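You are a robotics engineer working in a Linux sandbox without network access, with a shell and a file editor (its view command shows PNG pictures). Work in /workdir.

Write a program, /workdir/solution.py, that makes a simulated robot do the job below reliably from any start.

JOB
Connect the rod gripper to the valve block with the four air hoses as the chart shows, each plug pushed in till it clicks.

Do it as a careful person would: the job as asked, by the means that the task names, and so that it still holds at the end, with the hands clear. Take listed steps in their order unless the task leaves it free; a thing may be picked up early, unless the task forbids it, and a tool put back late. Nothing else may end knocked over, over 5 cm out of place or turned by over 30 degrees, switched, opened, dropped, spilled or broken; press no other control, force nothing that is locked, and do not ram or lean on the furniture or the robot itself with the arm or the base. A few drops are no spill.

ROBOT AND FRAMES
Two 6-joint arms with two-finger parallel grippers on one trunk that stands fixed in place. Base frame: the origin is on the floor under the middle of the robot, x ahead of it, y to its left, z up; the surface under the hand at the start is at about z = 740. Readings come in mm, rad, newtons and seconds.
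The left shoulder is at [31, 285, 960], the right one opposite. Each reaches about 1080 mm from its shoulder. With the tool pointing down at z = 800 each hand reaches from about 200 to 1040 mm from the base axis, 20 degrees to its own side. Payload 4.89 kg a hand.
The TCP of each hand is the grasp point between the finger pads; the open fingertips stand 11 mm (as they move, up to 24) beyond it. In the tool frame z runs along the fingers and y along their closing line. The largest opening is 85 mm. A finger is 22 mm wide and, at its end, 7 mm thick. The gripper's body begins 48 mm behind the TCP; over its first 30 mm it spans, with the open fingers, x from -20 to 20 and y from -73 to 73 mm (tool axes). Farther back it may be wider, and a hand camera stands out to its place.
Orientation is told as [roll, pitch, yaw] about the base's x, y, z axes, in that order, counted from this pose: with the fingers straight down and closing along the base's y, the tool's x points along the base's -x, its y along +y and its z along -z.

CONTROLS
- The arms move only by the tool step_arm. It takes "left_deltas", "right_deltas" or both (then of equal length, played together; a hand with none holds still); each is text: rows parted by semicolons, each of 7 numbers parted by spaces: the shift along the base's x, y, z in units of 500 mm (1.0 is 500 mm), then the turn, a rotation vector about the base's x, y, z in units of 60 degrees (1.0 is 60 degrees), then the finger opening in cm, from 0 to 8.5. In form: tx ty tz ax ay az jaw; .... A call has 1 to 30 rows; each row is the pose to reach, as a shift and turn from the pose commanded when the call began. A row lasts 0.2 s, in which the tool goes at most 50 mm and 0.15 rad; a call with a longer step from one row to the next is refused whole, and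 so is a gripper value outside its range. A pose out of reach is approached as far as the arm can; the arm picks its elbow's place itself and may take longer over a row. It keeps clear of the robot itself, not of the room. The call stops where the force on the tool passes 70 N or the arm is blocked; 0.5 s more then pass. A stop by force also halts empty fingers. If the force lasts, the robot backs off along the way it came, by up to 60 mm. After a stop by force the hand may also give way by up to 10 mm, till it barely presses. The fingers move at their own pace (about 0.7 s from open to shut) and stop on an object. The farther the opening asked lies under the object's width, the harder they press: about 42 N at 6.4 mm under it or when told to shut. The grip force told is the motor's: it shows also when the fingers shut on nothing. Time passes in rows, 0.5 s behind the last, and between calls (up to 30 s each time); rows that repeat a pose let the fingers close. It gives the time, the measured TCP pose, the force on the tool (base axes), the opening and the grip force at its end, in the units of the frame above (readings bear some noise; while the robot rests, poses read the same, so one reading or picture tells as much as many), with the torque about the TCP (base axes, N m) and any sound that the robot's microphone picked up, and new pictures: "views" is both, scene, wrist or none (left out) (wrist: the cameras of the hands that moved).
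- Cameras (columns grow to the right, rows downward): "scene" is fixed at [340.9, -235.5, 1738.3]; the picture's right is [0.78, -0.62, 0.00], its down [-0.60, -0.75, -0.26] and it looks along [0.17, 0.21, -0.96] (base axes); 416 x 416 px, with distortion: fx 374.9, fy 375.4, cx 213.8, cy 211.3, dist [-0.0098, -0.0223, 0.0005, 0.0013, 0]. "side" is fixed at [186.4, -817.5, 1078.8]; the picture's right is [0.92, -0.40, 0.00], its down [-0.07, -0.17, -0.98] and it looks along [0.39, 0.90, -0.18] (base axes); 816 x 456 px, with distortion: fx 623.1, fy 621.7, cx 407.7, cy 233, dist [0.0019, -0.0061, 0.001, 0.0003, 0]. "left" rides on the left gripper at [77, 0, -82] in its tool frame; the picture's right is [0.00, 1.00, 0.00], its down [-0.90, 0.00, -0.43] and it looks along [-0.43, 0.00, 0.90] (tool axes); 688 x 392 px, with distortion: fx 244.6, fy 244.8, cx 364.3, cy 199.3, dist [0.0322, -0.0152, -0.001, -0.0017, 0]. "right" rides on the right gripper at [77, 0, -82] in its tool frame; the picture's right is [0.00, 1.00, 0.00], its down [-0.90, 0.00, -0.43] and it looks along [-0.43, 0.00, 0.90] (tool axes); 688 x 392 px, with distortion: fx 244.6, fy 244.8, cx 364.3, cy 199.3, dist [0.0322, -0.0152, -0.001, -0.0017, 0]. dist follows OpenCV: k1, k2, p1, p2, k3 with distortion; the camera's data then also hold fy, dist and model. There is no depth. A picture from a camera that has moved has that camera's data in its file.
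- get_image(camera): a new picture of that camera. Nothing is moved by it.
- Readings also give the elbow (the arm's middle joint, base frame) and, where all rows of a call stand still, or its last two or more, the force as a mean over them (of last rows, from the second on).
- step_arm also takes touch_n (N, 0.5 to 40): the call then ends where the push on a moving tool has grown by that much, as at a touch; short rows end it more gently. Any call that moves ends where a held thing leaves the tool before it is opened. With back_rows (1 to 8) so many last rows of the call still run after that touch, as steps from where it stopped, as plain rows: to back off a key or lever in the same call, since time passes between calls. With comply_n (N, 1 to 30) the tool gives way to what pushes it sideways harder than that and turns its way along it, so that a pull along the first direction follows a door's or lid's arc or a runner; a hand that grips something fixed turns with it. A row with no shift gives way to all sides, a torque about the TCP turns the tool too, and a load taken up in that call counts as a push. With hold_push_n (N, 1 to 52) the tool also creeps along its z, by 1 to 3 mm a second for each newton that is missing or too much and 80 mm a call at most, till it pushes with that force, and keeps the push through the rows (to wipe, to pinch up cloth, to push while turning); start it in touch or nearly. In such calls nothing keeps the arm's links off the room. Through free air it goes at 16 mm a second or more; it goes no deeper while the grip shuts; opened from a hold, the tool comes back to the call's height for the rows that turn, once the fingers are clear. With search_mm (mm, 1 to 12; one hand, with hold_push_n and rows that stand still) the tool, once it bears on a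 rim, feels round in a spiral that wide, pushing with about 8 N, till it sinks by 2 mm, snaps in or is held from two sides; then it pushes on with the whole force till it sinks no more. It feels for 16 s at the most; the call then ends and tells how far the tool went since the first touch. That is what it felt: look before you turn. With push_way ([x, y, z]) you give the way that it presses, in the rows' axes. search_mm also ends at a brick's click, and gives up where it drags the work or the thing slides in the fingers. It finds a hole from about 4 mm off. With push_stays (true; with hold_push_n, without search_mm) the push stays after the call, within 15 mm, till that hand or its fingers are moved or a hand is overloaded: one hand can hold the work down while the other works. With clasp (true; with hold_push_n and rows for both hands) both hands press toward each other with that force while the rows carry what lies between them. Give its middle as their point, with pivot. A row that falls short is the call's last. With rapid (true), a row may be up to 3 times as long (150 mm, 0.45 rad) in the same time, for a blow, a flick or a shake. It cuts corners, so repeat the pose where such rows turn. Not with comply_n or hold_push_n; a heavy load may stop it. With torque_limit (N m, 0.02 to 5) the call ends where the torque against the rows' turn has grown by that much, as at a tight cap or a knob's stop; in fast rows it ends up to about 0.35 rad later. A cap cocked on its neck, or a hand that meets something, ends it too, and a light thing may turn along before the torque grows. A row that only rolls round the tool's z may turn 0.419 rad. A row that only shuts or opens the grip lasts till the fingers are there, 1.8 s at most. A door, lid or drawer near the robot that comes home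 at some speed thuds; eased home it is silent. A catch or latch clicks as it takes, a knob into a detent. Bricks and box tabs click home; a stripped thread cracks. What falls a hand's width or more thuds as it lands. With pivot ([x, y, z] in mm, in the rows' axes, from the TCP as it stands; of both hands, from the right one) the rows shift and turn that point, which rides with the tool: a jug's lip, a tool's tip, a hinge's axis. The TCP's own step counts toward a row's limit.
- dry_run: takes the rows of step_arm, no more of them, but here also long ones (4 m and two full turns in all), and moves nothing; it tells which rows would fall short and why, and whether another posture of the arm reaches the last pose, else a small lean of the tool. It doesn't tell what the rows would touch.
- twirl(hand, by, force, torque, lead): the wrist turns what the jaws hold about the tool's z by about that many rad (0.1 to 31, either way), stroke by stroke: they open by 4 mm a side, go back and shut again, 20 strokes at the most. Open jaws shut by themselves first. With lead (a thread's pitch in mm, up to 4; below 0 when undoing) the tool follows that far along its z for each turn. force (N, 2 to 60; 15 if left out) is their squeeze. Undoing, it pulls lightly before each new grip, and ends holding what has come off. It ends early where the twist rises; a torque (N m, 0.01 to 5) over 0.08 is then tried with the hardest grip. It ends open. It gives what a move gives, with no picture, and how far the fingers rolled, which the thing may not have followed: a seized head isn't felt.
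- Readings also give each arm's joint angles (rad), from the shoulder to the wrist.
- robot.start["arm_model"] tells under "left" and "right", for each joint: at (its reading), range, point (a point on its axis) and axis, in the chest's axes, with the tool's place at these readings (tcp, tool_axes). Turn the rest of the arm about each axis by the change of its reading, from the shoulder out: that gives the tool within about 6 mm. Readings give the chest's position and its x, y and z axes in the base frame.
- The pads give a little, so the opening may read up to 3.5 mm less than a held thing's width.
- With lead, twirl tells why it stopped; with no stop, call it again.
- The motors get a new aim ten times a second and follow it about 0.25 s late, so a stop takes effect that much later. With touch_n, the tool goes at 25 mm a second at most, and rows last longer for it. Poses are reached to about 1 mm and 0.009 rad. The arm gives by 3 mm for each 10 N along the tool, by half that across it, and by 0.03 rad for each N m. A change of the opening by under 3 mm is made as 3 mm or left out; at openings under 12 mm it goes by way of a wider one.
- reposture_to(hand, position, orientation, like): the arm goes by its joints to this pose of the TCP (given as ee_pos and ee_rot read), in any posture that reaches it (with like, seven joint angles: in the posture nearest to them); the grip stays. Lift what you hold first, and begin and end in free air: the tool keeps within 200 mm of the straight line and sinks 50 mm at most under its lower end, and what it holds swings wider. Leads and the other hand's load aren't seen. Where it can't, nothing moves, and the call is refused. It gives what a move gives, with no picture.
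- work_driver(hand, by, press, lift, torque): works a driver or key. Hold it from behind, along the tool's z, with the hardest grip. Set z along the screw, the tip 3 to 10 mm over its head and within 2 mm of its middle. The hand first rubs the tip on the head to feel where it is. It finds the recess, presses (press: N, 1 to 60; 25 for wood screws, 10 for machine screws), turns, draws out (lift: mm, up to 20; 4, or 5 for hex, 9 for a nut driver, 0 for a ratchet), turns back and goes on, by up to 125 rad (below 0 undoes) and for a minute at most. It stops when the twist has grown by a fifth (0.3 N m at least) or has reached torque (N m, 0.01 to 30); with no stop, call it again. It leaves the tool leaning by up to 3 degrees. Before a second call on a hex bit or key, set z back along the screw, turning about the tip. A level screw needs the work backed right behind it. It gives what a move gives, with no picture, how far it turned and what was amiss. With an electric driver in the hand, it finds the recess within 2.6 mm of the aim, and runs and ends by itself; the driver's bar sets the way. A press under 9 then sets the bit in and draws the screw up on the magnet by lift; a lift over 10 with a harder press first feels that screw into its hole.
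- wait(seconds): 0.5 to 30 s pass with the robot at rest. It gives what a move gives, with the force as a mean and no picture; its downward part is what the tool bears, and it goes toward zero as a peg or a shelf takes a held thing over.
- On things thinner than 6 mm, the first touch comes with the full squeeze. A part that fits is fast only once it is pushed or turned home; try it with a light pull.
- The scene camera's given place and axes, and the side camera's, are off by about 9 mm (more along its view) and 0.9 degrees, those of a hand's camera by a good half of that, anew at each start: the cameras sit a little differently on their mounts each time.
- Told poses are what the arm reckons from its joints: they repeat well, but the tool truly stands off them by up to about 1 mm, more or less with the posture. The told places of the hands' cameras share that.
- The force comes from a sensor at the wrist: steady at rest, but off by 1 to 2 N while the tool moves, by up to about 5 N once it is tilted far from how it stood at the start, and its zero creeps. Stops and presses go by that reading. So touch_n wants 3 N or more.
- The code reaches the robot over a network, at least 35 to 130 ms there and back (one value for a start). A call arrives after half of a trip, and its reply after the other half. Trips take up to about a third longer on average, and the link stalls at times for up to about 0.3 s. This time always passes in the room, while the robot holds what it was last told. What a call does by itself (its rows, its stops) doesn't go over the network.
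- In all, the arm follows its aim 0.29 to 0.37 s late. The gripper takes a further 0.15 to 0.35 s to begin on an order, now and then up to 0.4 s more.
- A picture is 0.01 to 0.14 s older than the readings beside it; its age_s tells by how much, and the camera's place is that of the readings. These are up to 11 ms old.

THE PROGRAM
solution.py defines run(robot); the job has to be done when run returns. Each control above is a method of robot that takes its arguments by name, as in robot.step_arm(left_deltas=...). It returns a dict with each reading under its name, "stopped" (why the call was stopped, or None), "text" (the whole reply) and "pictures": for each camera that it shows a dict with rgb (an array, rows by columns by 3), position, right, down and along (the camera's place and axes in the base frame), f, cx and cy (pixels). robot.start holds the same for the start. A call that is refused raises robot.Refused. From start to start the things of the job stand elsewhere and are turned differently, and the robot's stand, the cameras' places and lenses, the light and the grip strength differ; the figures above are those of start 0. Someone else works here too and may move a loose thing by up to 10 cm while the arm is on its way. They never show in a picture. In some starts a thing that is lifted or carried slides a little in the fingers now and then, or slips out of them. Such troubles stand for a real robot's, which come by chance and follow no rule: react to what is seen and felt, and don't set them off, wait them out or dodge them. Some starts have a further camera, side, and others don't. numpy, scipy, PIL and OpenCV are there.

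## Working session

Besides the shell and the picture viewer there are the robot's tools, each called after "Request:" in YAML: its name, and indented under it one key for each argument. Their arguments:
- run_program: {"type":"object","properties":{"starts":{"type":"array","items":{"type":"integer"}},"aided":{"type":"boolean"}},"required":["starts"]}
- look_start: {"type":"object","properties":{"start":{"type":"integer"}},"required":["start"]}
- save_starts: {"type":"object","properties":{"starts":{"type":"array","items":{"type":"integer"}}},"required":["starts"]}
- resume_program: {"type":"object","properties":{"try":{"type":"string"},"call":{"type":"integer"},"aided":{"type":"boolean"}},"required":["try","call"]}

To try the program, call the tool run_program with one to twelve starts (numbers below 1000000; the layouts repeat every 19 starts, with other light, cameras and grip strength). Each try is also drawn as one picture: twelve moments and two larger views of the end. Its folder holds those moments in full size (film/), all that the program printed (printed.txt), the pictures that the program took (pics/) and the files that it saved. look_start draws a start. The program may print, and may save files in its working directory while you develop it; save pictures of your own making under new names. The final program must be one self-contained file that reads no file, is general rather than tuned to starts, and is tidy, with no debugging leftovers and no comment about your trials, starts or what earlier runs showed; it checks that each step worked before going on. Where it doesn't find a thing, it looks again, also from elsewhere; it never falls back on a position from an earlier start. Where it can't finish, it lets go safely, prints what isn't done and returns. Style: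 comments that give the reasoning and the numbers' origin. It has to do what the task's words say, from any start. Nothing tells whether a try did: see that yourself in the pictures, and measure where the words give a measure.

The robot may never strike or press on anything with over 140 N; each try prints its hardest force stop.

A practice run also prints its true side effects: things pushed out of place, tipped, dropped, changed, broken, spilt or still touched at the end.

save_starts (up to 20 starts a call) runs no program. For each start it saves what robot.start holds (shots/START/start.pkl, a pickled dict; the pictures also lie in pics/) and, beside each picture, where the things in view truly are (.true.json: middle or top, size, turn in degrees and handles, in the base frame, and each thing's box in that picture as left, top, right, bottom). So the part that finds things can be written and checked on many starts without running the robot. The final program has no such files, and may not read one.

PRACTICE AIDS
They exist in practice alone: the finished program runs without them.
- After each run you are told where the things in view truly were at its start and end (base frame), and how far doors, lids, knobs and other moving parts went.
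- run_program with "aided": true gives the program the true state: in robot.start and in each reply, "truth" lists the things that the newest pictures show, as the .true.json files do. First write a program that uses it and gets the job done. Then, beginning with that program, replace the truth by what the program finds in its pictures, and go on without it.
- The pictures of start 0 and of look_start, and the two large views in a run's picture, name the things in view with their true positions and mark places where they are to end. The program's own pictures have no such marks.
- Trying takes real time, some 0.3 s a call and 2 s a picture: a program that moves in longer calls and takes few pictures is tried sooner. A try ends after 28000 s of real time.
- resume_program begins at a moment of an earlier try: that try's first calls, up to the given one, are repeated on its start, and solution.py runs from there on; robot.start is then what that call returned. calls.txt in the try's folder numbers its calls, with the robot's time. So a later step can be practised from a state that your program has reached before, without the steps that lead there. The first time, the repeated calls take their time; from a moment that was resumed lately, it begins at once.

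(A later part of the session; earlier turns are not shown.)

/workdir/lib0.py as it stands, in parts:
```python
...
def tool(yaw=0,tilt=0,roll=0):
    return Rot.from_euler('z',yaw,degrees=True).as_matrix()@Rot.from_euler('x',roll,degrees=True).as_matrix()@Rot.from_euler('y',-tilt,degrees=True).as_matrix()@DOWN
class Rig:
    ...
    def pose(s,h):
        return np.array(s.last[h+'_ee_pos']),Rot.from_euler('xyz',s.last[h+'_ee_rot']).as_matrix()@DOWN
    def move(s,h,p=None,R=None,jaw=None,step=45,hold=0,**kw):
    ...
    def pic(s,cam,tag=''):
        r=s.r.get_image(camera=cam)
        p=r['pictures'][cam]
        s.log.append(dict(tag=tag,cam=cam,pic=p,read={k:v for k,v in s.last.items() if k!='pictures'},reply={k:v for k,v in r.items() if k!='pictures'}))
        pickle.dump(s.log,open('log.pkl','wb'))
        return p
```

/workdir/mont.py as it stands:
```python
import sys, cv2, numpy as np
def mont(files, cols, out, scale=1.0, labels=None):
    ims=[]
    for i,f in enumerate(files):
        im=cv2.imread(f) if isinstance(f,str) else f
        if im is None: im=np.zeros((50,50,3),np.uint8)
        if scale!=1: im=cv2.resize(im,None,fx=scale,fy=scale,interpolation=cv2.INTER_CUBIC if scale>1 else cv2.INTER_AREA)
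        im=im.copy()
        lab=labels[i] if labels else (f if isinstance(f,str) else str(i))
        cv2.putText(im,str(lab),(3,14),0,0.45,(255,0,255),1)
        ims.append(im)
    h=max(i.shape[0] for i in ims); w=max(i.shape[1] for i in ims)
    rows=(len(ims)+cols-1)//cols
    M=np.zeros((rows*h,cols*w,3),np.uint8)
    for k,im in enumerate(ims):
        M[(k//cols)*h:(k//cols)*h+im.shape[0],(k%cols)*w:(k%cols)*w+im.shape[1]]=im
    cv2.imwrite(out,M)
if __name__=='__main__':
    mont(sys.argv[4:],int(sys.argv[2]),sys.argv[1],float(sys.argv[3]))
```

View /workdir/v/a.png

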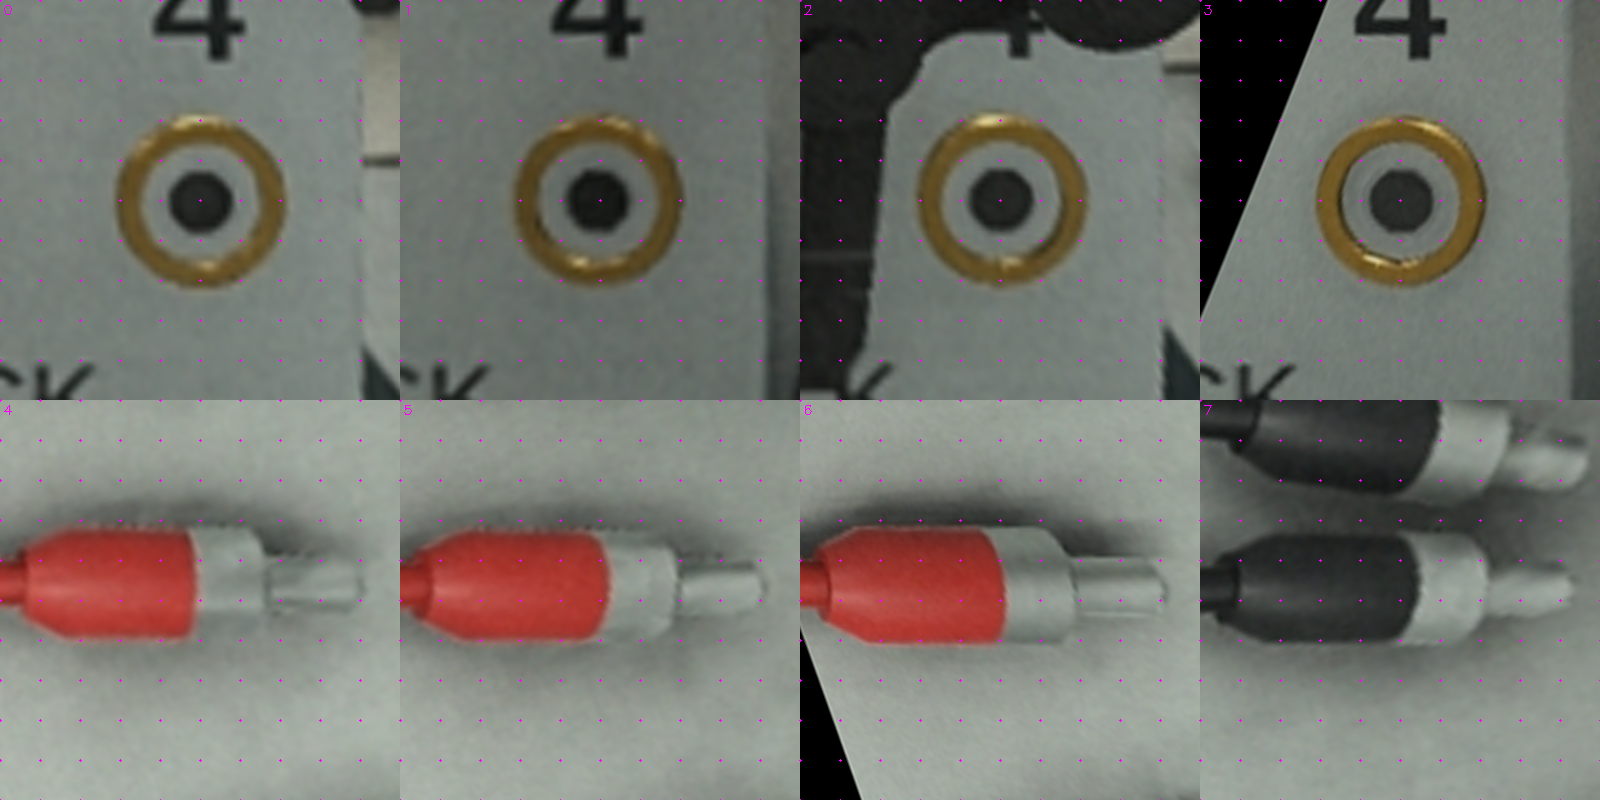

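View /workdir/v/b.png

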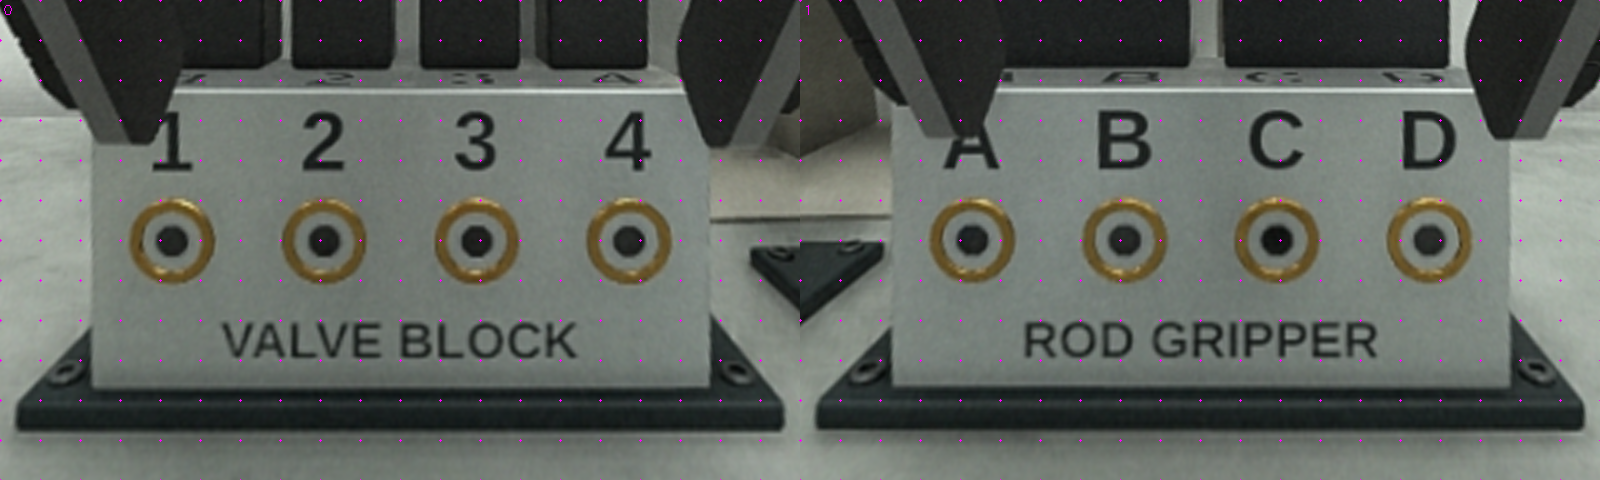

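```bash
cd /workdir; cat lib0.py > solution.py; cat >> solution.py <<'E'
def show(g,col):
    for t in g.log[-1]['reply']['truth']:
        if col in t['name'] and 'plug' in t['name']: print('   ',t['name'],t['centre'],t['yaw'],t['tilt'])
def run(robot):
    g=Rig(robot); h='left'
    T=15
    def tcp(P,yaw):
        R=tool(yaw,T); a=np.array([np.cos(np.radians(yaw)),np.sin(np.radians(yaw)),0])
        return np.array(P,float)-a*8-R[:,2]*19.5,R
    # finger length probe
    g.move(h,[600,100,800],tool(0,0),jaw=14,hold=3)
    g.move(h,[600,100,750],touch_n=4)
    g.move(h,[600,100,800],jaw=30,hold=3)
    g.move(h,[600,100,750],touch_n=4)
    g.move(h,[600,100,800],tool(0,T),jaw=14,hold=3)
    g.move(h,[600,100,750],touch_n=4)
    g.move(h,[600,100,820],jaw=30)
    p,R=tcp([569,40,747],-19)
    g.move(h,p+[0,0,40],R,hold=2); g.pic(h)
    g.move(h,p+[0,0,2],R,touch_n=5); g.pic(h)
    g.move(h,jaw=0,hold=4); g.pic(h); g.pic('side'); show(g,'red')
    g.move(h,p+[0,0,45],hold=2); g.pic(h); g.pic('side'); show(g,'red')
    p,R=tcp([664.4-21-10,44.6,785.4],0)
    g.move(h,p+[0,0,2],R,hold=3); g.pic(h); g.pic('side'); show(g,'red')
    for i in range(8):
        g.move(h,p+[4*i+4,0,2],R,hold=3,step=2);print(g.last['text'] if i==0 or 'sound' in g.last['text'] or 'click' in g.last['text'] else '')
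        if i in (2,5):g.pic(h); show(g,'red')
        if abs(g.last[h+'_ft_force'][0])>35: break
    g.pic(h); g.pic('side'); show(g,'red')
    g.move(h,jaw=30,hold=3)
    g.move(h,g.pose(h)[0]+[-20,0,60],hold=2);g.pic(h); g.pic('side');g.pic('scene'); show(g,'red')
E
```

```text
(no output)
```

Request:
run_program:
  starts: [0]
  aided: true

```text
start 0: the program ran to its end; ended at 44 s after 37 calls; force stops 0; side effects: none; picture: runs/003_start0/film.png
truly, at the start (base frame, mm): blue air hose middle [420.0, -87.0, 745.0]; blue hose plug middle [552.0, -45.0, 747.0], turned -82.0 degrees; blue hose plug middle [553.0, -92.0, 747.0], turned -81.0 degrees; yellow air hose middle [499.0, 233.0, 743.0]; yellow hose plug middle [634.0, 217.0, 747.0], turned -106.0 degrees; yellow hose plug middle [623.0, 176.0, 747.0], turned -106.0 degrees; red air hose middle [435.0, 65.0, 743.0]; red hose plug middle [569.0, 40.0, 747.0], turned -109.0 degrees; red hose plug middle [555.0, 0.0, 747.0], turned -109.0 degrees; black air hose middle [455.0, -151.0, 745.0]; black hose plug middle [582.0, -194.0, 747.0], turned -117.0 degrees; black hose plug middle [573.0, -210.0, 747.0], turned -109.0 degrees; hose chart middle [896.0, -37.0, 928.0], turned -87.0 degrees
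truly, at the end (base frame, mm): blue air hose middle [420.0, -87.0, 745.0]; blue hose plug middle [552.0, -45.0, 747.0], turned -82.0 degrees; blue hose plug middle [553.0, -92.0, 747.0], turned -81.0 degrees; yellow air hose middle [499.0, 233.0, 743.0]; yellow hose plug middle [634.0, 217.0, 747.0], turned -106.0 degrees; yellow hose plug middle [623.0, 176.0, 747.0], turned -106.0 degrees; red air hose middle [517.0, 48.0, 754.0]; red hose plug middle [657.0, 43.0, 786.0], turned -91.0 degrees; red hose plug middle [640.0, 38.0, 747.0], turned -85.0 degrees; black air hose middle [455.0, -151.0, 745.0]; black hose plug middle [582.0, -194.0, 747.0], turned -117.0 degrees; black hose plug middle [573.0, -210.0, 747.0], turned -109.0 degrees; hose chart middle [896.0, -37.0, 928.0], turned -87.0 degrees
33.0, 45.0, 785.0] -90.0 90
    red hose plug [609.0, -5.0, 747.0] -104.0 90
left t 25.5 [624.4, 44.2, 806.3] [0.002, -0.26, -0.002] F [0.8, -0.8, -0.2] [0.12, 0.07, 0.01] gap 13.6 41.9 None None
time: 25.5
left_ee_pos: [624.4, 44.2, 806.3]
left_ee_rot: [0.002, -0.26, -0.002]
left_ft_force: [0.8, -0.8, -0.2]
left_mean force: [0.69, -0.76, -0.27]
left_torque: [0.12, 0.07, 0.01]
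left_finger_gap: 13.6
left_grasp_force: 41.9
left_joint angles: [0.428, 0.627, 0.0, 1.768, 2.632, 1.679, 0.414]
left_elbow: [284.0, 310.1, 1304.1]
right_ee_pos: [645.4, -369.5, 1041.9]
right_ee_rot: [-0.003, 0.0, 0.0]
right_ft_force: [0.1, 0.4, 0.1]
right_mean force: [-0.01, 0.35, 0.08]
right_torque: [-0.04, 0.03, -0.01]
right_finger_gap: 85.2
right_grasp_force: 0.0
right_joint angles: [-0.143, 0.215, 0.0, 1.592, 1.806, 1.574, -0.141]
right_elbow: [150.9, -426.1, 1374.8]
left joints allow a turn about the tool's z of: [3.316, -2.618]
chest position: [-0.1, 0.2, 960.2]
chest axes: [[1.0, 0.0, 0.0], [0.0, 1.0, 0.0], [0.0, 0.0, 1.0]]
left t 27.2 [628.1, 44.1, 806.4] [0.002, -0.26, -0.002] F [0.7, -0.8, -0.3] [0.11, 0.06, 0.01] gap 13.6 41.8 None None

left t 29.0 [632.1, 44.5, 806.2] [-0.007, -0.265, 0.005] F [-1.6, -2.7, -0.3] [0.07, 0.09, -0.05] gap 13.6 42.4 None None

    red hose plug [645.0, 44.0, 785.0] -90.0 90
    red hose plug [633.0, 24.0, 747.0] -92.0 90
left t 30.9 [634.9, 43.1, 807.1] [-0.002, -0.257, -0.005] F [-6.2, -4.1, 2.2] [-0.02, 0.23, -0.11] gap 13.6 41.9 None None

left t 32.8 [638.6, 43.0, 806.9] [-0.003, -0.258, 0.0] F [-11.3, -8.0, 3.6] [-0.08, 0.14, -0.22] gap 13.6 41.7 None None

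left t 34.8 [643.8, 43.5, 806.8] [-0.009, -0.267, -0.007] F [-11.7, -12.5, 5.4] [-0.07, 0.21, -0.24] gap 14.0 41.9 None None

    red hose plug [657.0, 43.0, 786.0] -91.0 91
    red hose plug [640.0, 38.0, 747.0] -85.0 90
left t 36.7 [644.4, 42.9, 806.9] [0.004, -0.25, -0.002] F [-25.5, -12.9, 8.0] [-0.16, 0.34, -0.25] gap 14.0 41.8 None None

left t 39.0 [648.3, 43.2, 805.9] [-0.005, -0.244, 0.0] F [-35.0, -16.6, 8.3] [-0.28, 0.64, -0.33] gap 13.6 42.1 None None

    red hose plug [657.0, 43.0, 786.0] -90.0 91
    red hose plug [640.0, 38.0, 747.0] -85.0 90
left t 42.2 [648.3, 43.2, 805.9] [-0.009, -0.241, -0.002] F [0.8, -0.7, 0.4] [0.1, 0.11, 0.01] gap 30.0 0.1 None None
left t 43.6 [640.5, 50.9, 863.7] [0.007, -0.277, 0.01] F [1.1, -1.3, -0.9] [0.19, 0.08, 0.03] gap 30.0 0.1 None None
    red hose plug [657.0, 43.0, 786.0] -91.0 91
    red hose plug [640.0, 38.0, 747.0] -85.0 90
```

```bash
cd /workdir; grep -v -E '^(left_|right_|chest|time|left joints|$)' runs/003_start0/printed.txt | head -32; cat runs/003_start0/calls.txt | cut -c1-200 | tail -22; cat > lm.py <<'E'
import sys,pickle,cv2,numpy as np
from mont import mont
log=pickle.load(open(sys.argv[1]+'/log.pkl','rb'))
idx=[int(a) for a in sys.argv[4:]] or range(len(log))
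ims=[];lab=[]
for i in idx:
    im=log[i]['pic']['rgb'][...,::-1]
    if log[i]['cam']=='side': im=im[64:456,128:816]
    ims.append(im);lab.append(f"{i} {log[i]['cam']} {log[i]['tag']}")
mont(ims,int(sys.argv[2]),'v/a.png',float(sys.argv[3]),lab)
E
python3 lm.py runs/003_start0 3 0.85
```

```text
left t 2.7 [599.4, 100.4, 800.1] [-0.004, -0.002, 0.0] F [-0.3, 0.4, -0.6] [-0.06, -0.03, -0.01] gap 14.0 0.0 None None
left t 5.1 [600.0, 99.9, 764.3] [-0.004, -0.002, 0.0] F [0.4, 0.4, -0.5] [-0.07, 0.04, 0.0] gap 14.0 0.0 stopped in row 2 (left hand): the force on the tool changed by as much as was asked; the commanded pose now lies on the row's line, as far along as the tool got None
left t 6.5 [599.9, 99.9, 799.8] [-0.004, -0.002, 0.0] F [0.2, -0.8, -1.4] [0.12, 0.03, -0.01] gap 30.0 0.0 None None
left t 9.0 [599.8, 100.3, 763.6] [-0.002, 0.0, 0.0] F [0.3, 0.8, 1.0] [-0.11, 0.01, 0.0] gap 30.0 0.2 stopped in row 2 (left hand): the force on the tool changed by as much as was asked; the commanded pose now lies on the row's line, as far along as the tool got None
left t 10.6 [600.7, 99.6, 800.2] [0.005, -0.263, -0.002] F [0.8, -1.0, 0.4] [0.14, 0.1, 0.03] gap 14.0 0.0 None None
left t 12.9 [599.7, 100.0, 766.3] [0.005, -0.262, -0.002] F [0.4, -0.4, 1.6] [0.06, 0.06, 0.01] gap 14.0 0.0 stopped in row 2 (left hand): the force on the tool changed by as much as was asked; the commanded pose now lies on the row's line, as far along as the tool got None
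left t 14.0 [600.8, 100.3, 819.8] [0.004, -0.263, -0.002] F [0.7, -1.1, -0.1] [0.17, 0.07, 0.03] gap 30.0 0.0 None None
left t 15.6 [556.4, 44.2, 806.1] [-0.004, -0.258, -0.325] F [0.4, -0.6, -0.3] [0.09, 0.04, 0.01] gap 30.0 0.0 None None
left t 17.9 [556.2, 44.0, 767.8] [0.002, -0.267, -0.335] F [0.7, -0.6, 0.8] [0.09, 0.1, 0.02] gap 30.0 0.0 None None
left t 20.2 [556.2, 44.0, 767.7] [0.002, -0.267, -0.335] F [0.6, -0.7, 0.9] [0.11, 0.09, 0.02] gap 13.6 41.8 None None
    red hose plug [569.0, 40.0, 747.0] -109.0 90
    red hose plug [555.0, 0.0, 747.0] -109.0 90
left t 21.5 [557.4, 44.4, 810.6] [0.002, -0.267, -0.335] F [0.3, -1.0, 0.1] [0.14, 0.03, 0.02] gap 13.6 41.8 None None
    red hose plug [570.0, 40.0, 790.0] -109.0 90
    red hose plug [559.0, 20.0, 747.0] -99.0 90
left t 23.5 [620.2, 45.2, 806.3] [0.002, -0.26, -0.002] F [0.6, -0.6, 0.1] [0.1, 0.08, 0.01] gap 13.6 41.4 None None
    red hose plug [633.0, 45.0, 785.0] -90.0 90
    red hose plug [609.0, -5.0, 747.0] -104.0 90
left t 25.5 [624.4, 44.2, 806.3] [0.002, -0.26, -0.002] F [0.8, -0.8, -0.2] [0.12, 0.07, 0.01] gap 13.6 41.9 None None
left t 27.2 [628.1, 44.1, 806.4] [0.002, -0.26, -0.002] F [0.7, -0.8, -0.3] [0.11, 0.06, 0.01] gap 13.6 41.8 None None
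left t 29.0 [632.1, 44.5, 806.2] [-0.007, -0.265, 0.005] F [-1.6, -2.7, -0.3] [0.07, 0.09, -0.05] gap 13.6 42.4 None None
    red hose plug [645.0, 44.0, 785.0] -90.0 90
    red hose plug [633.0, 24.0, 747.0] -92.0 90
left t 30.9 [634.9, 43.1, 807.1] [-0.002, -0.257, -0.005] F [-6.2, -4.1, 2.2] [-0.02, 0.23, -0.11] gap 13.6 41.9 None None
left t 32.8 [638.6, 43.0, 806.9] [-0.003, -0.258, 0.0] F [-11.3, -8.0, 3.6] [-0.08, 0.14, -0.22] gap 13.6 41.7 None None
left t 34.8 [643.8, 43.5, 806.8] [-0.009, -0.267, -0.007] F [-11.7, -12.5, 5.4] [-0.07, 0.21, -0.24] gap 14.0 41.9 None None
    red hose plug [657.0, 43.0, 786.0] -91.0 91
    red hose plug [640.0, 38.0, 747.0] -85.0 90
left t 36.7 [644.4, 42.9, 806.9] [0.004, -0.25, -0.002] F [-25.5, -12.9, 8.0] [-0.16, 0.34, -0.25] gap 14.0 41.8 None None
left t 39.0 [648.3, 43.2, 805.9] [-0.005, -0.244, 0.0] F [-35.0, -16.6, 8.3] [-0.28, 0.64, -0.33] gap 13.6 42.1 None None
    red hose plug [657.0, 43.0, 786.0] -90.0 91
    red hose plug [640.0, 38.0, 747.0] -85.0 90
16 21.6 s get_image
17 21.6 s get_image
18 23.5 s step_arm
19 23.6 s get_image
20 23.6 s get_image
21 25.5 s step_arm
22 27.2 s step_arm
23 29.0 s step_arm
24 29.1 s get_image
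25 30.9 s step_arm
26 32.8 s step_arm
27 34.8 s step_arm
28 34.8 s get_image
29 36.7 s step_arm
30 39.0 s step_arm
31 39.0 s get_image
32 39.1 s get_image
33 42.2 s step_arm
34 43.6 s step_arm
35 43.7 s get_image
36 43.7 s get_image
37 43.8 s get_image
```

View /workdir/v/a.png

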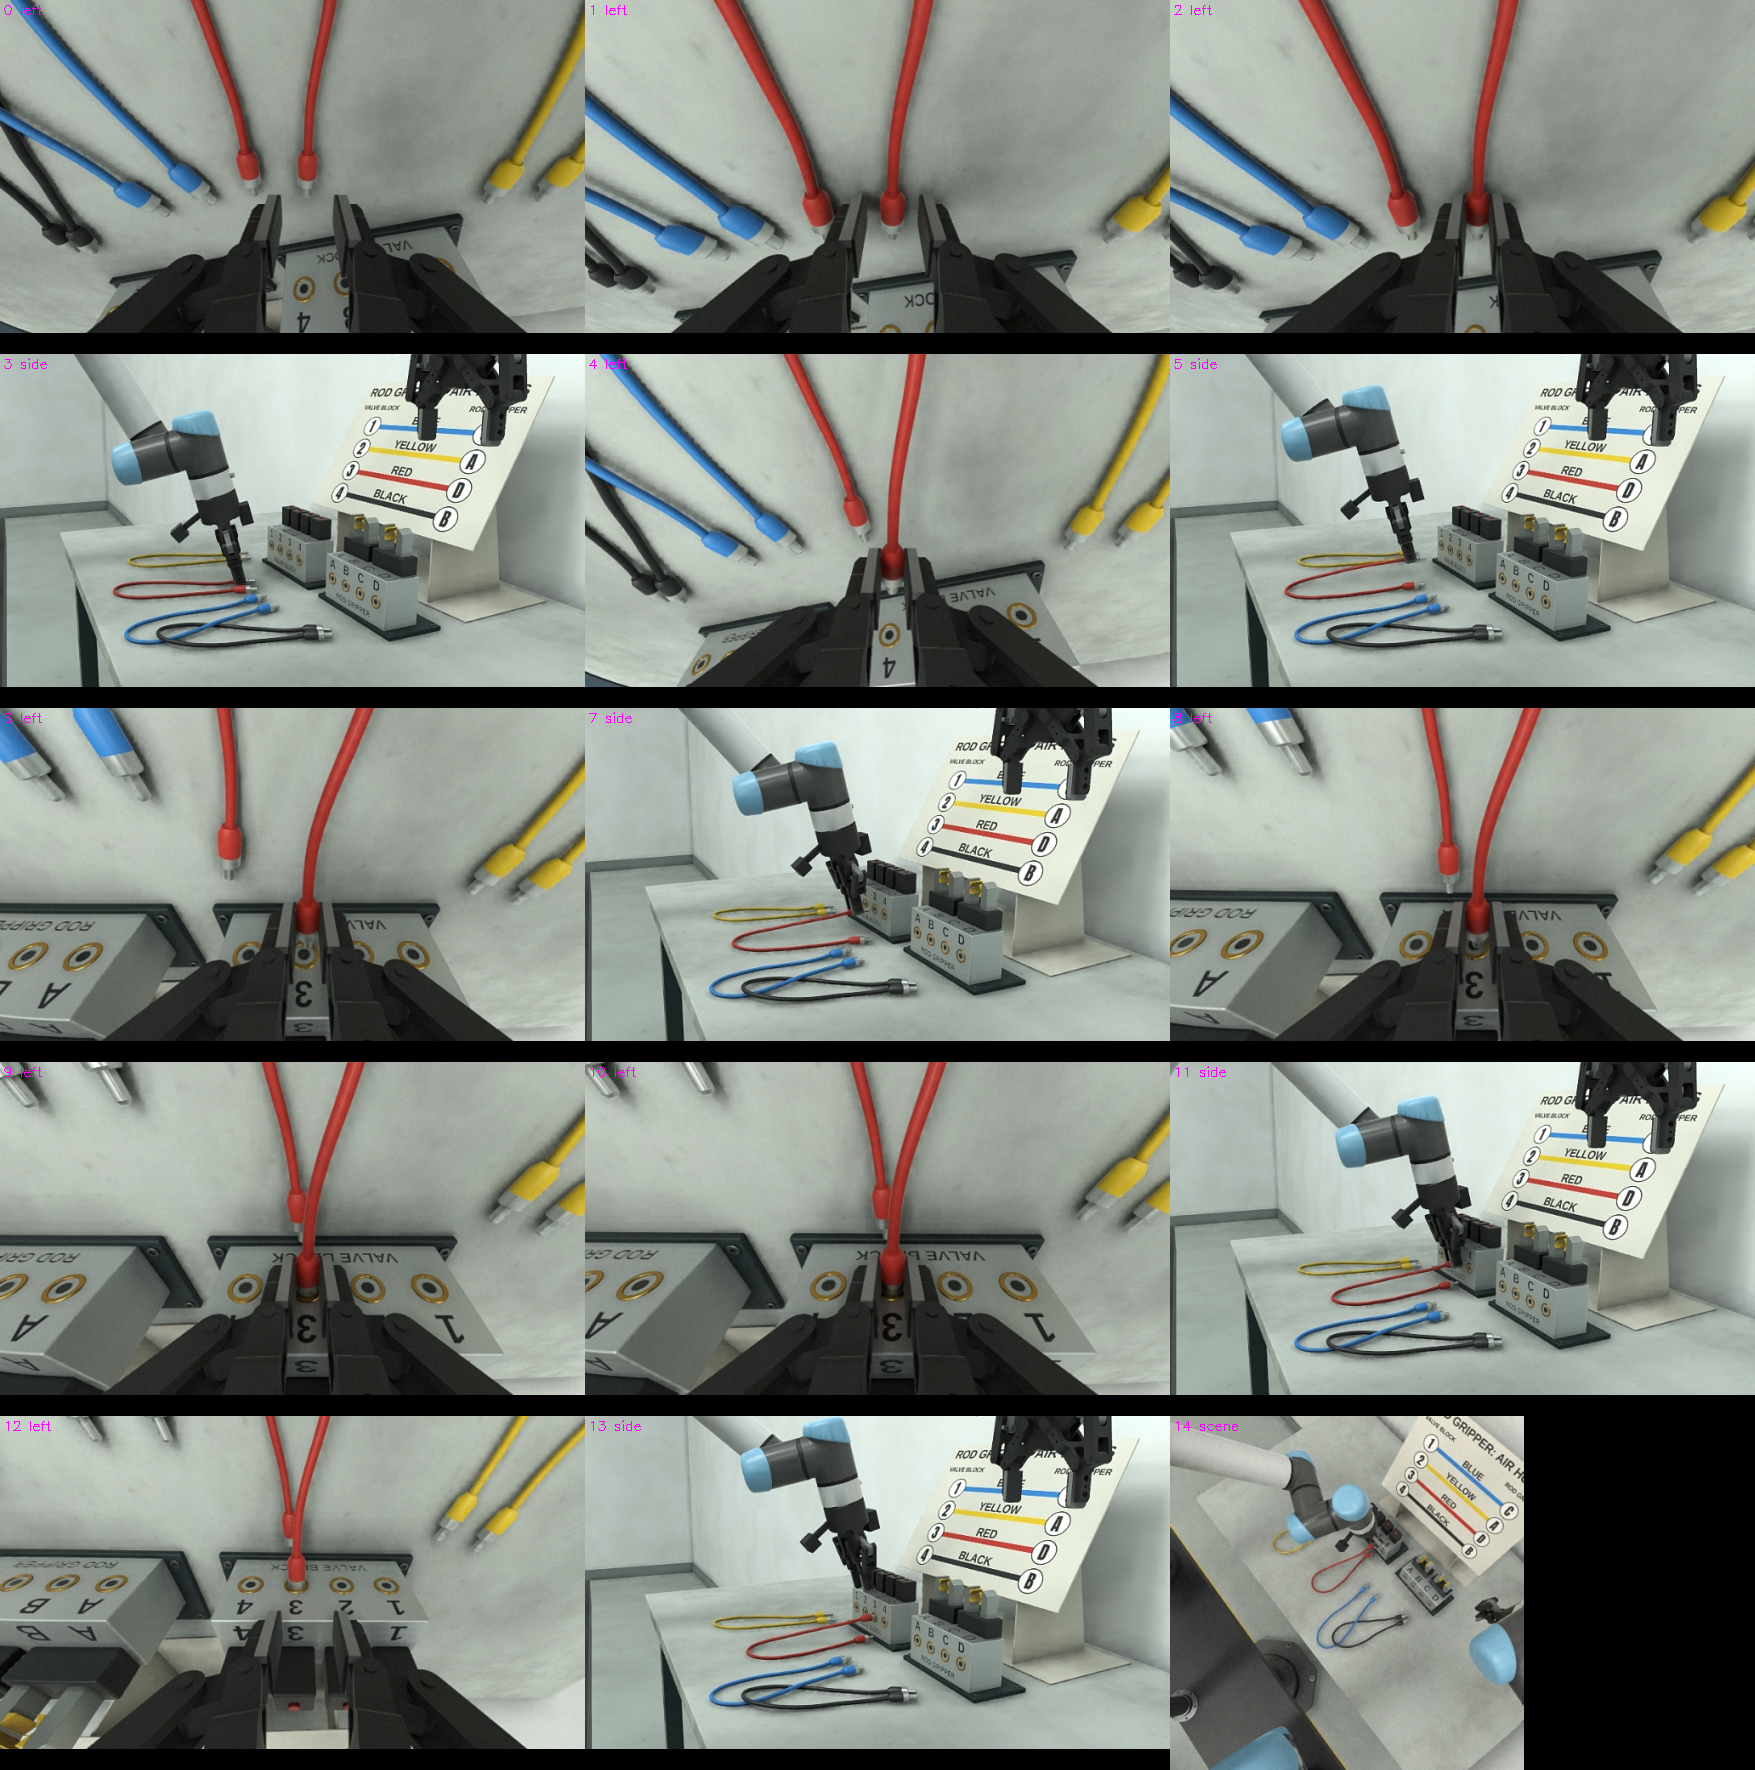

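```bash
cd /workdir; cat > lib0.py <<'E'
import numpy as np, cv2, pickle
from scipy.spatial.transform import Rotation as Rot
DOWN=np.diag([-1.,1.,-1.])
def tool(yaw=0,tilt=0,roll=0):
    return Rot.from_euler('z',yaw,degrees=True).as_matrix()@Rot.from_euler('x',roll,degrees=True).as_matrix()@Rot.from_euler('y',-tilt,degrees=True).as_matrix()@DOWN
KNOWN=('time','left_','right_','chest','left joints','right joints')
class Rig:
    def __init__(s,robot):
        s.r=robot; s.last=robot.start; s.jaw={h:robot.start[h+'_finger_gap'] for h in('left','right')}; s.log=[]
        s.cmd={h:s.pose(h) for h in s.jaw}
    def pose(s,h):
        return np.array(s.last[h+'_ee_pos']),Rot.from_euler('xyz',s.last[h+'_ee_rot']).as_matrix()@DOWN
    def move(s,h,p=None,R=None,jaw=None,step=45,hold=0,**kw):
        p0,R0=s.cmd[h]
        d=np.zeros(3) if p is None else np.array(p,float)-p0
        w=np.zeros(3) if R is None else Rot.from_matrix(R@R0.T).as_rotvec()
        if jaw is not None: s.jaw[h]=jaw
        n=int(max(1,np.ceil(np.linalg.norm(d)/step),np.ceil(np.linalg.norm(w)/0.14)))
        rows=[np.r_[d*k/n/500,w*k/n/(np.pi/3),min(8.5,s.jaw[h]/10)] for k in list(range(1,n+1))+[n]*hold]
        s.last=s.r.step_arm(**{h+'_deltas':';'.join(' '.join('%.5f'%x for x in r) for r in rows)},**kw)
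        L=s.last
        s.cmd[h]=s.pose(h) if L['stopped'] or 'hold_push_n' in kw else (p0+d,Rot.from_rotvec(w).as_matrix()@R0)
        print(h,'t',L['time'],L[h+'_ee_pos'],'err',np.round(s.pose(h)[0]-p0-d,1),L[h+'_ee_rot'],'F',L[h+'_ft_force'],'gap',L[h+'_finger_gap'],L[h+'_grasp_force'],[l for l in L['text'].split('\n') if not l.startswith(KNOWN)])
        return L
    def pic(s,cam,tag=''):
        r=s.r.get_image(camera=cam)
        p=r['pictures'][cam]
        s.log.append(dict(tag=tag,cam=cam,pic=p,read={k:v for k,v in s.last.items() if k!='pictures'},reply={k:v for k,v in r.items() if k!='pictures'}))
        pickle.dump(s.log,open('log.pkl','wb'))
        return p
def show(g,col):
    print('    >>',[(t['centre'],t['yaw'],t['tilt']) for t in g.log[-1]['reply']['truth'] if col in t['name'] and 'plug' in t['name']])
T=15
def tcp(P,yaw,roll=0):
    R=tool(yaw,T,roll); a=np.array([np.cos(np.radians(yaw)),np.sin(np.radians(yaw)),0])
    return np.array(P,float)-a*8-R[:,2]*20.5,R
E
cat lib0.py > solution.py; cat >> solution.py <<'E'
def run(robot):
    g=Rig(robot); h='left'
    p,R=tcp([634,217,747],-16)
    g.move(h,p+[0,0,40],R,jaw=28,hold=2)
    g.move(h,p+[0,0,0.5],R,touch_n=5)
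    g.move(h,jaw=0,hold=2)
    def go(P,yaw,roll=0,step=25):
        g.move(h,*tcp(P,yaw,roll),step=step); g.pic('scene',str((P,yaw,roll))); show(g,'yellow')
    go([600,220,750],0)
    go([600,270,750],0)
    go([600,330,750],0)
    go([600,380,750],0)
    go([600,380,750],30)
    go([600,380,800],30)
    go([600,380,860],30)
    go([600,380,920],30); g.pic('side')
    go([600,380,1000],0); g.pic('side')
    go([600,380,1000],0,-45); g.pic('side')
    go([600,380,1000],0,45); g.pic('side')
    go([600,280,800],0,0)
    go([600,380,790],0,-45); g.pic('side')
    go([600,300,790],0,0)
    go([625,82.8,785.4],0,0)
    go([637,82.8,785.4],0,0)
    g.move(h,hold=10,hold_push_n=25,push_way=[1,0,0],search_mm=4); g.pic('scene'); show(g,'yellow')
    g.move(h,g.cmd[h][0]-[6,0,0],hold=2); g.pic('scene'); show(g,'yellow')
    g.move(h,g.cmd[h][0]-[3,0,0],hold=2); g.pic('scene'); show(g,'yellow')
    g.move(h,g.cmd[h][0]-[3,0,0],hold=2); g.pic('scene'); show(g,'yellow')
    g.move(h,g.cmd[h][0]-[3,0,0],hold=2); g.pic('scene'); show(g,'yellow')
E
```

```text
(no output)
```

Request:
run_program:
  starts: [0]
  aided: true

```text
start 0: the program ran to its end; ended at 44 s after 50 calls; force stops 0; side effects: yellow hose valves is still touched; picture: runs/004_start0/film.png
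truly, at the start (base frame, mm): blue air hose middle [420.0, -87.0, 745.0]; blue hose plug middle [552.0, -45.0, 747.0], turned -82.0 degrees; blue hose plug middle [553.0, -92.0, 747.0], turned -81.0 degrees; yellow air hose middle [499.0, 233.0, 743.0]; yellow hose plug middle [634.0, 217.0, 747.0], turned -106.0 degrees; yellow hose plug middle [623.0, 176.0, 747.0], turned -106.0 degrees; red air hose middle [435.0, 65.0, 743.0]; red hose plug middle [569.0, 40.0, 747.0], turned -109.0 degrees; red hose plug middle [555.0, 0.0, 747.0], turned -109.0 degrees; black air hose middle [455.0, -151.0, 745.0]; black hose plug middle [582.0, -194.0, 747.0], turned -117.0 degrees; black hose plug middle [573.0, -210.0, 747.0], turned -109.0 degrees; hose chart middle [896.0, -37.0, 928.0], turned -87.0 degrees
truly, at the end (base frame, mm): blue air hose middle [420.0, -87.0, 745.0]; blue hose plug middle [552.0, -45.0, 747.0], turned -82.0 degrees; blue hose plug middle [553.0, -92.0, 747.0], turned -81.0 degrees; yellow air hose middle [518.0, 126.0, 755.0]; yellow hose plug middle [642.0, 81.0, 786.0], turned -90.0 degrees; yellow hose plug middle [634.0, 187.0, 747.0], turned -60.0 degrees; red air hose middle [435.0, 64.0, 743.0]; red hose plug middle [569.0, 39.0, 747.0], turned -109.0 degrees; red hose plug middle [555.0, 0.0, 747.0], turned -109.0 degrees; black air hose middle [455.0, -151.0, 745.0]; black hose plug middle [582.0, -194.0, 747.0], turned -117.0 degrees; black hose plug middle [573.0, -210.0, 747.0], turned -109.0 degrees; hose chart middle [896.0, -37.0, 928.0], turned -87.0 degrees
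  0.3 -0.2] [-0.803, -0.181, 0.187] F [0.7, -1.8, -0.2] gap 13.6 41.5 []
    >> [([601.0, 380.0, 1000.0], -89.0, 90), ([587.0, 237.0, 749.0], -162.0, 72)]
left t 23.1 [586.3, 366.6, 1013.9] err [-0.4  0.6 -0.1] [0.804, -0.183, -0.189] F [0.8, -1.0, 0.4] gap 13.6 42.2 []
    >> [([600.0, 381.0, 1000.0], -90.0, 90), ([587.0, 239.0, 749.0], 179.0, 72)]
left t 25.7 [585.9, 279.8, 820.4] err [-0.8 -0.2  0.6] [0.002, -0.262, 0.003] F [0.6, -0.7, -0.1] gap 13.6 41.1 []
    >> [([600.0, 280.0, 800.0], -89.0, 90), ([587.0, 241.0, 747.0], -105.0, 90)]
left t 27.6 [587.0, 394.4, 803.9] err [ 0.3  0.4 -0.1] [-0.808, -0.183, 0.19] F [1.1, -2.7, 0.2] gap 13.6 41.7 []
    >> [([601.0, 380.0, 790.0], -89.0, 90), ([587.0, 242.0, 747.0], -107.0, 90)]
left t 29.6 [586.5, 300.5, 810.1] err [-0.2  0.5  0.3] [0.0, -0.265, 0.003] F [0.7, 0.0, 0.1] gap 13.6 41.7 []
    >> [([600.0, 300.0, 790.0], -90.0, 90), ([587.0, 242.0, 747.0], -109.0, 90)]
left t 32.1 [610.7, 83.2, 805.2] err [-1.   0.4 -0. ] [0.0, -0.264, 0.002] F [0.7, -0.3, -0.2] gap 13.6 41.8 []
    >> [([625.0, 83.0, 785.0], -90.0, 90), ([592.0, 243.0, 747.0], -42.0, 90)]
left t 33.1 [623.5, 83.3, 805.2] err [-0.2  0.5 -0. ] [-0.002, -0.264, 0.003] F [0.7, -0.8, 0.4] gap 13.6 41.7 []
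    >> [([637.0, 83.0, 785.0], -90.0, 90), ([605.0, 224.0, 747.0], -46.0, 90)]
left t 38.2 [645.0, 81.5, 808.1] err [21.3 -1.3  2.9] [-0.031, -0.175, 0.002] F [-1.6, -0.3, -0.6] gap 13.6 41.9 ['the left tool went since the first touch: [13.8, -1.0, 2.7]', 'heard: snap', 'stopped in row 11 (left hand): it sank and bears again, or is held from two sides; the commanded pose is now the measured one']
    >> [([657.0, 81.0, 787.0], -90.0, 88), ([628.0, 193.0, 747.0], -56.0, 90)]
left t 39.5 [642.9, 81.6, 807.8] err [ 3.9  0.1 -0.3] [-0.033, -0.183, 0.0] F [11.1, -2.6, -2.4] gap 13.6 41.7 []
    >> [([655.0, 81.0, 787.0], -90.0, 88), ([628.0, 194.0, 747.0], -55.0, 90)]
left t 40.8 [637.4, 81.6, 808.0] err [ 1.4  0.1 -0.1] [-0.031, -0.177, 0.0] F [3.9, -1.4, -0.6] gap 13.6 41.8 []
    >> [([649.0, 81.0, 787.0], -90.0, 88), ([628.0, 195.0, 747.0], -55.0, 90)]
left t 42.1 [632.8, 81.5, 808.2] err [-0.2  0.   0.1] [-0.031, -0.173, 0.0] F [0.7, -0.2, -0.5] gap 13.6 41.7 ['heard: pop']
    >> [([645.0, 81.0, 787.0], -90.0, 88), ([635.0, 187.0, 747.0], -60.0, 90)]
left t 43.5 [630.2, 81.4, 807.7] err [ 0.2 -0.1 -0.4] [-0.031, -0.173, 0.0] F [1.2, -0.3, -0.5] gap 13.6 42.2 []
    >> [([642.0, 81.0, 786.0], -90.0, 88), ([634.0, 187.0, 747.0], -60.0, 90)]
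```

```bash
cd /workdir; d=$(ls -d runs/* | tail -1); cat $d/printed.txt | cut -c1-400; python3 lm.py $d 5 0.55 0 1 2 3 4 5 6 7 8 9 10 12 14 15 16 17 18 19 20 24
```

```text
left t 2.5 [620.7, 221.1, 807.0] err [-0.5  0.4  0.2] [-0.002, -0.262, -0.278] F [0.4, -0.7, 0.1] gap 27.6 0.0 []
left t 4.7 [620.8, 221.3, 766.9] err [-0.4  0.6 -0.4] [-0.002, -0.262, -0.278] F [1.1, -1.1, -0.4] gap 27.6 0.0 []
left t 6.5 [620.8, 221.3, 766.9] err [-0.4  0.6 -0.4] [-0.002, -0.262, -0.278] F [0.8, -1.0, -0.5] gap 14.0 41.5 []
left t 7.6 [587.2, 220.4, 770.0] err [0.5 0.4 0.2] [-0.004, -0.265, 0.002] F [1.2, -0.8, -0.7] gap 13.6 41.4 []
    >> [([601.0, 220.0, 750.0], -89.0, 90), ([621.0, 179.0, 747.0], -99.0, 90)]
left t 8.7 [586.7, 269.6, 770.0] err [ 0.  -0.4  0.2] [-0.005, -0.264, 0.0] F [1.4, -0.9, -0.7] gap 13.6 41.6 []
    >> [([601.0, 270.0, 750.0], -89.0, 90), ([621.0, 180.0, 747.0], -99.0, 90)]
left t 10.0 [586.8, 330.1, 770.1] err [0.1 0.1 0.3] [-0.005, -0.264, 0.0] F [0.4, -1.3, 0.7] gap 13.6 41.9 []
    >> [([601.0, 330.0, 750.0], -89.0, 90), ([624.0, 183.0, 747.0], -100.0, 90)]
left t 11.1 [586.3, 380.5, 769.9] err [-0.4  0.5  0.1] [-0.005, -0.264, 0.0] F [0.7, -0.6, -0.2] gap 13.6 41.9 []
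    >> [([600.0, 381.0, 750.0], -89.0, 90), ([624.0, 183.0, 747.0], -109.0, 90)]
left t 12.6 [588.0, 373.1, 769.6] err [-0.5 -0.2 -0.2] [0.002, -0.265, 0.525] F [0.9, -0.7, 0.0] gap 13.6 41.8 []
    >> [([600.0, 380.0, 750.0], -60.0, 90), ([623.0, 183.0, 747.0], -111.0, 90)]
left t 13.7 [588.2, 373.5, 819.7] err [-0.3  0.2 -0.1] [0.0, -0.265, 0.524] F [0.5, -0.7, -0.3] gap 13.6 41.2 []
    >> [([600.0, 380.0, 800.0], -60.0, 90), ([626.0, 195.0, 747.0], -105.0, 90)]
left t 15.0 [587.9, 373.4, 879.3] err [-0.6  0.1 -0.5] [0.002, -0.265, 0.524] F [0.8, -0.6, -0.5] gap 13.6 41.8 []
    >> [([600.0, 380.0, 859.0], -60.0, 90), ([628.0, 204.0, 747.0], -109.0, 90)]
left t 16.3 [588.4, 373.4, 940.2] err [-0.1  0.1  0.4] [0.002, -0.265, 0.524] F [0.2, -1.0, -0.5] gap 13.6 41.2 []
    >> [([600.0, 381.0, 920.0], -60.0, 90), ([629.0, 202.0, 747.0], -118.0, 89)]
left t 17.9 [586.4, 380.3, 1020.0] err [-0.3  0.3  0.2] [-0.005, -0.263, 0.002] F [1.2, -0.4, -0.1] gap 13.6 41.3 []
    >> [([600.0, 380.0, 1000.0], -89.0, 90), ([587.0, 237.0, 749.0], -172.0, 72)]
left t 20.0 [586.4, 394.3, 1013.8] err [-0.3  0.3 -0.2] [-0.803, -0.181, 0.187] F [0.7, -1.8, -0.2] gap 13.6 41.5 []
    >> [([601.0, 380.0, 1000.0], -89.0, 90), ([587.0, 237.0, 749.0], -162.0, 72)]
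left t 23.1 [586.3, 366.6, 1013.9] err [-0.4  0.6 -0.1] [0.804, -0.183, -0.189] F [0.8, -1.0, 0.4] gap 13.6 42.2 []
    >> [([600.0, 381.0, 1000.0], -90.0, 90), ([587.0, 239.0, 749.0], 179.0, 72)]
left t 25.7 [585.9, 279.8, 820.4] err [-0.8 -0.2  0.6] [0.002, -0.262, 0.003] F [0.6, -0.7, -0.1] gap 13.6 41.1 []
    >> [([600.0, 280.0, 800.0], -89.0, 90), ([587.0, 241.0, 747.0], -105.0, 90)]
left t 27.6 [587.0, 394.4, 803.9] err [ 0.3  0.4 -0.1] [-0.808, -0.183, 0.19] F [1.1, -2.7, 0.2] gap 13.6 41.7 []
    >> [([601.0, 380.0, 790.0], -89.0, 90), ([587.0, 242.0, 747.0], -107.0, 90)]
left t 29.6 [586.5, 300.5, 810.1] err [-0.2  0.5  0.3] [0.0, -0.265, 0.003] F [0.7, 0.0, 0.1] gap 13.6 41.7 []
    >> [([600.0, 300.0, 790.0], -90.0, 90), ([587.0, 242.0, 747.0], -109.0, 90)]
left t 32.1 [610.7, 83.2, 805.2] err [-1.   0.4 -0. ] [0.0, -0.264, 0.002] F [0.7, -0.3, -0.2] gap 13.6 41.8 []
    >> [([625.0, 83.0, 785.0], -90.0, 90), ([592.0, 243.0, 747.0], -42.0, 90)]
left t 33.1 [623.5, 83.3, 805.2] err [-0.2  0.5 -0. ] [-0.002, -0.264, 0.003] F [0.7, -0.8, 0.4] gap 13.6 41.7 []
    >> [([637.0, 83.0, 785.0], -90.0, 90), ([605.0, 224.0, 747.0], -46.0, 90)]
left t 38.2 [645.0, 81.5, 808.1] err [21.3 -1.3  2.9] [-0.031, -0.175, 0.002] F [-1.6, -0.3, -0.6] gap 13.6 41.9 ['the left tool went since the first touch: [13.8, -1.0, 2.7]', 'heard: snap', 'stopped in row 11 (left hand): it sank and bears again, or is held from two sides; the commanded pose is now the measured one']
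    >> [([657.0, 81.0, 787.0], -90.0, 88), ([628.0, 193.0, 747.0], -56.0, 90)]
left t 39.5 [642.9, 81.6, 807.8] err [ 3.9  0.1 -0.3] [-0.033, -0.183, 0.0] F [11.1, -2.6, -2.4] gap 13.6 41.7 []
    >> [([655.0, 81.0, 787.0], -90.0, 88), ([628.0, 194.0, 747.0], -55.0, 90)]
left t 40.8 [637.4, 81.6, 808.0] err [ 1.4  0.1 -0.1] [-0.031, -0.177, 0.0] F [3.9, -1.4, -0.6] gap 13.6 41.8 []
    >> [([649.0, 81.0, 787.0], -90.0, 88), ([628.0, 195.0, 747.0], -55.0, 90)]
left t 42.1 [632.8, 81.5, 808.2] err [-0.2  0.   0.1] [-0.031, -0.173, 0.0] F [0.7, -0.2, -0.5] gap 13.6 41.7 ['heard: pop']
    >> [([645.0, 81.0, 787.0], -90.0, 88), ([635.0, 187.0, 747.0], -60.0, 90)]
left t 43.5 [630.2, 81.4, 807.7] err [ 0.2 -0.1 -0.4] [-0.031, -0.173, 0.0] F [1.2, -0.3, -0.5] gap 13.6 42.2 []
    >> [([642.0, 81.0, 786.0], -90.0, 88), ([634.0, 187.0, 747.0], -60.0, 90)]
```

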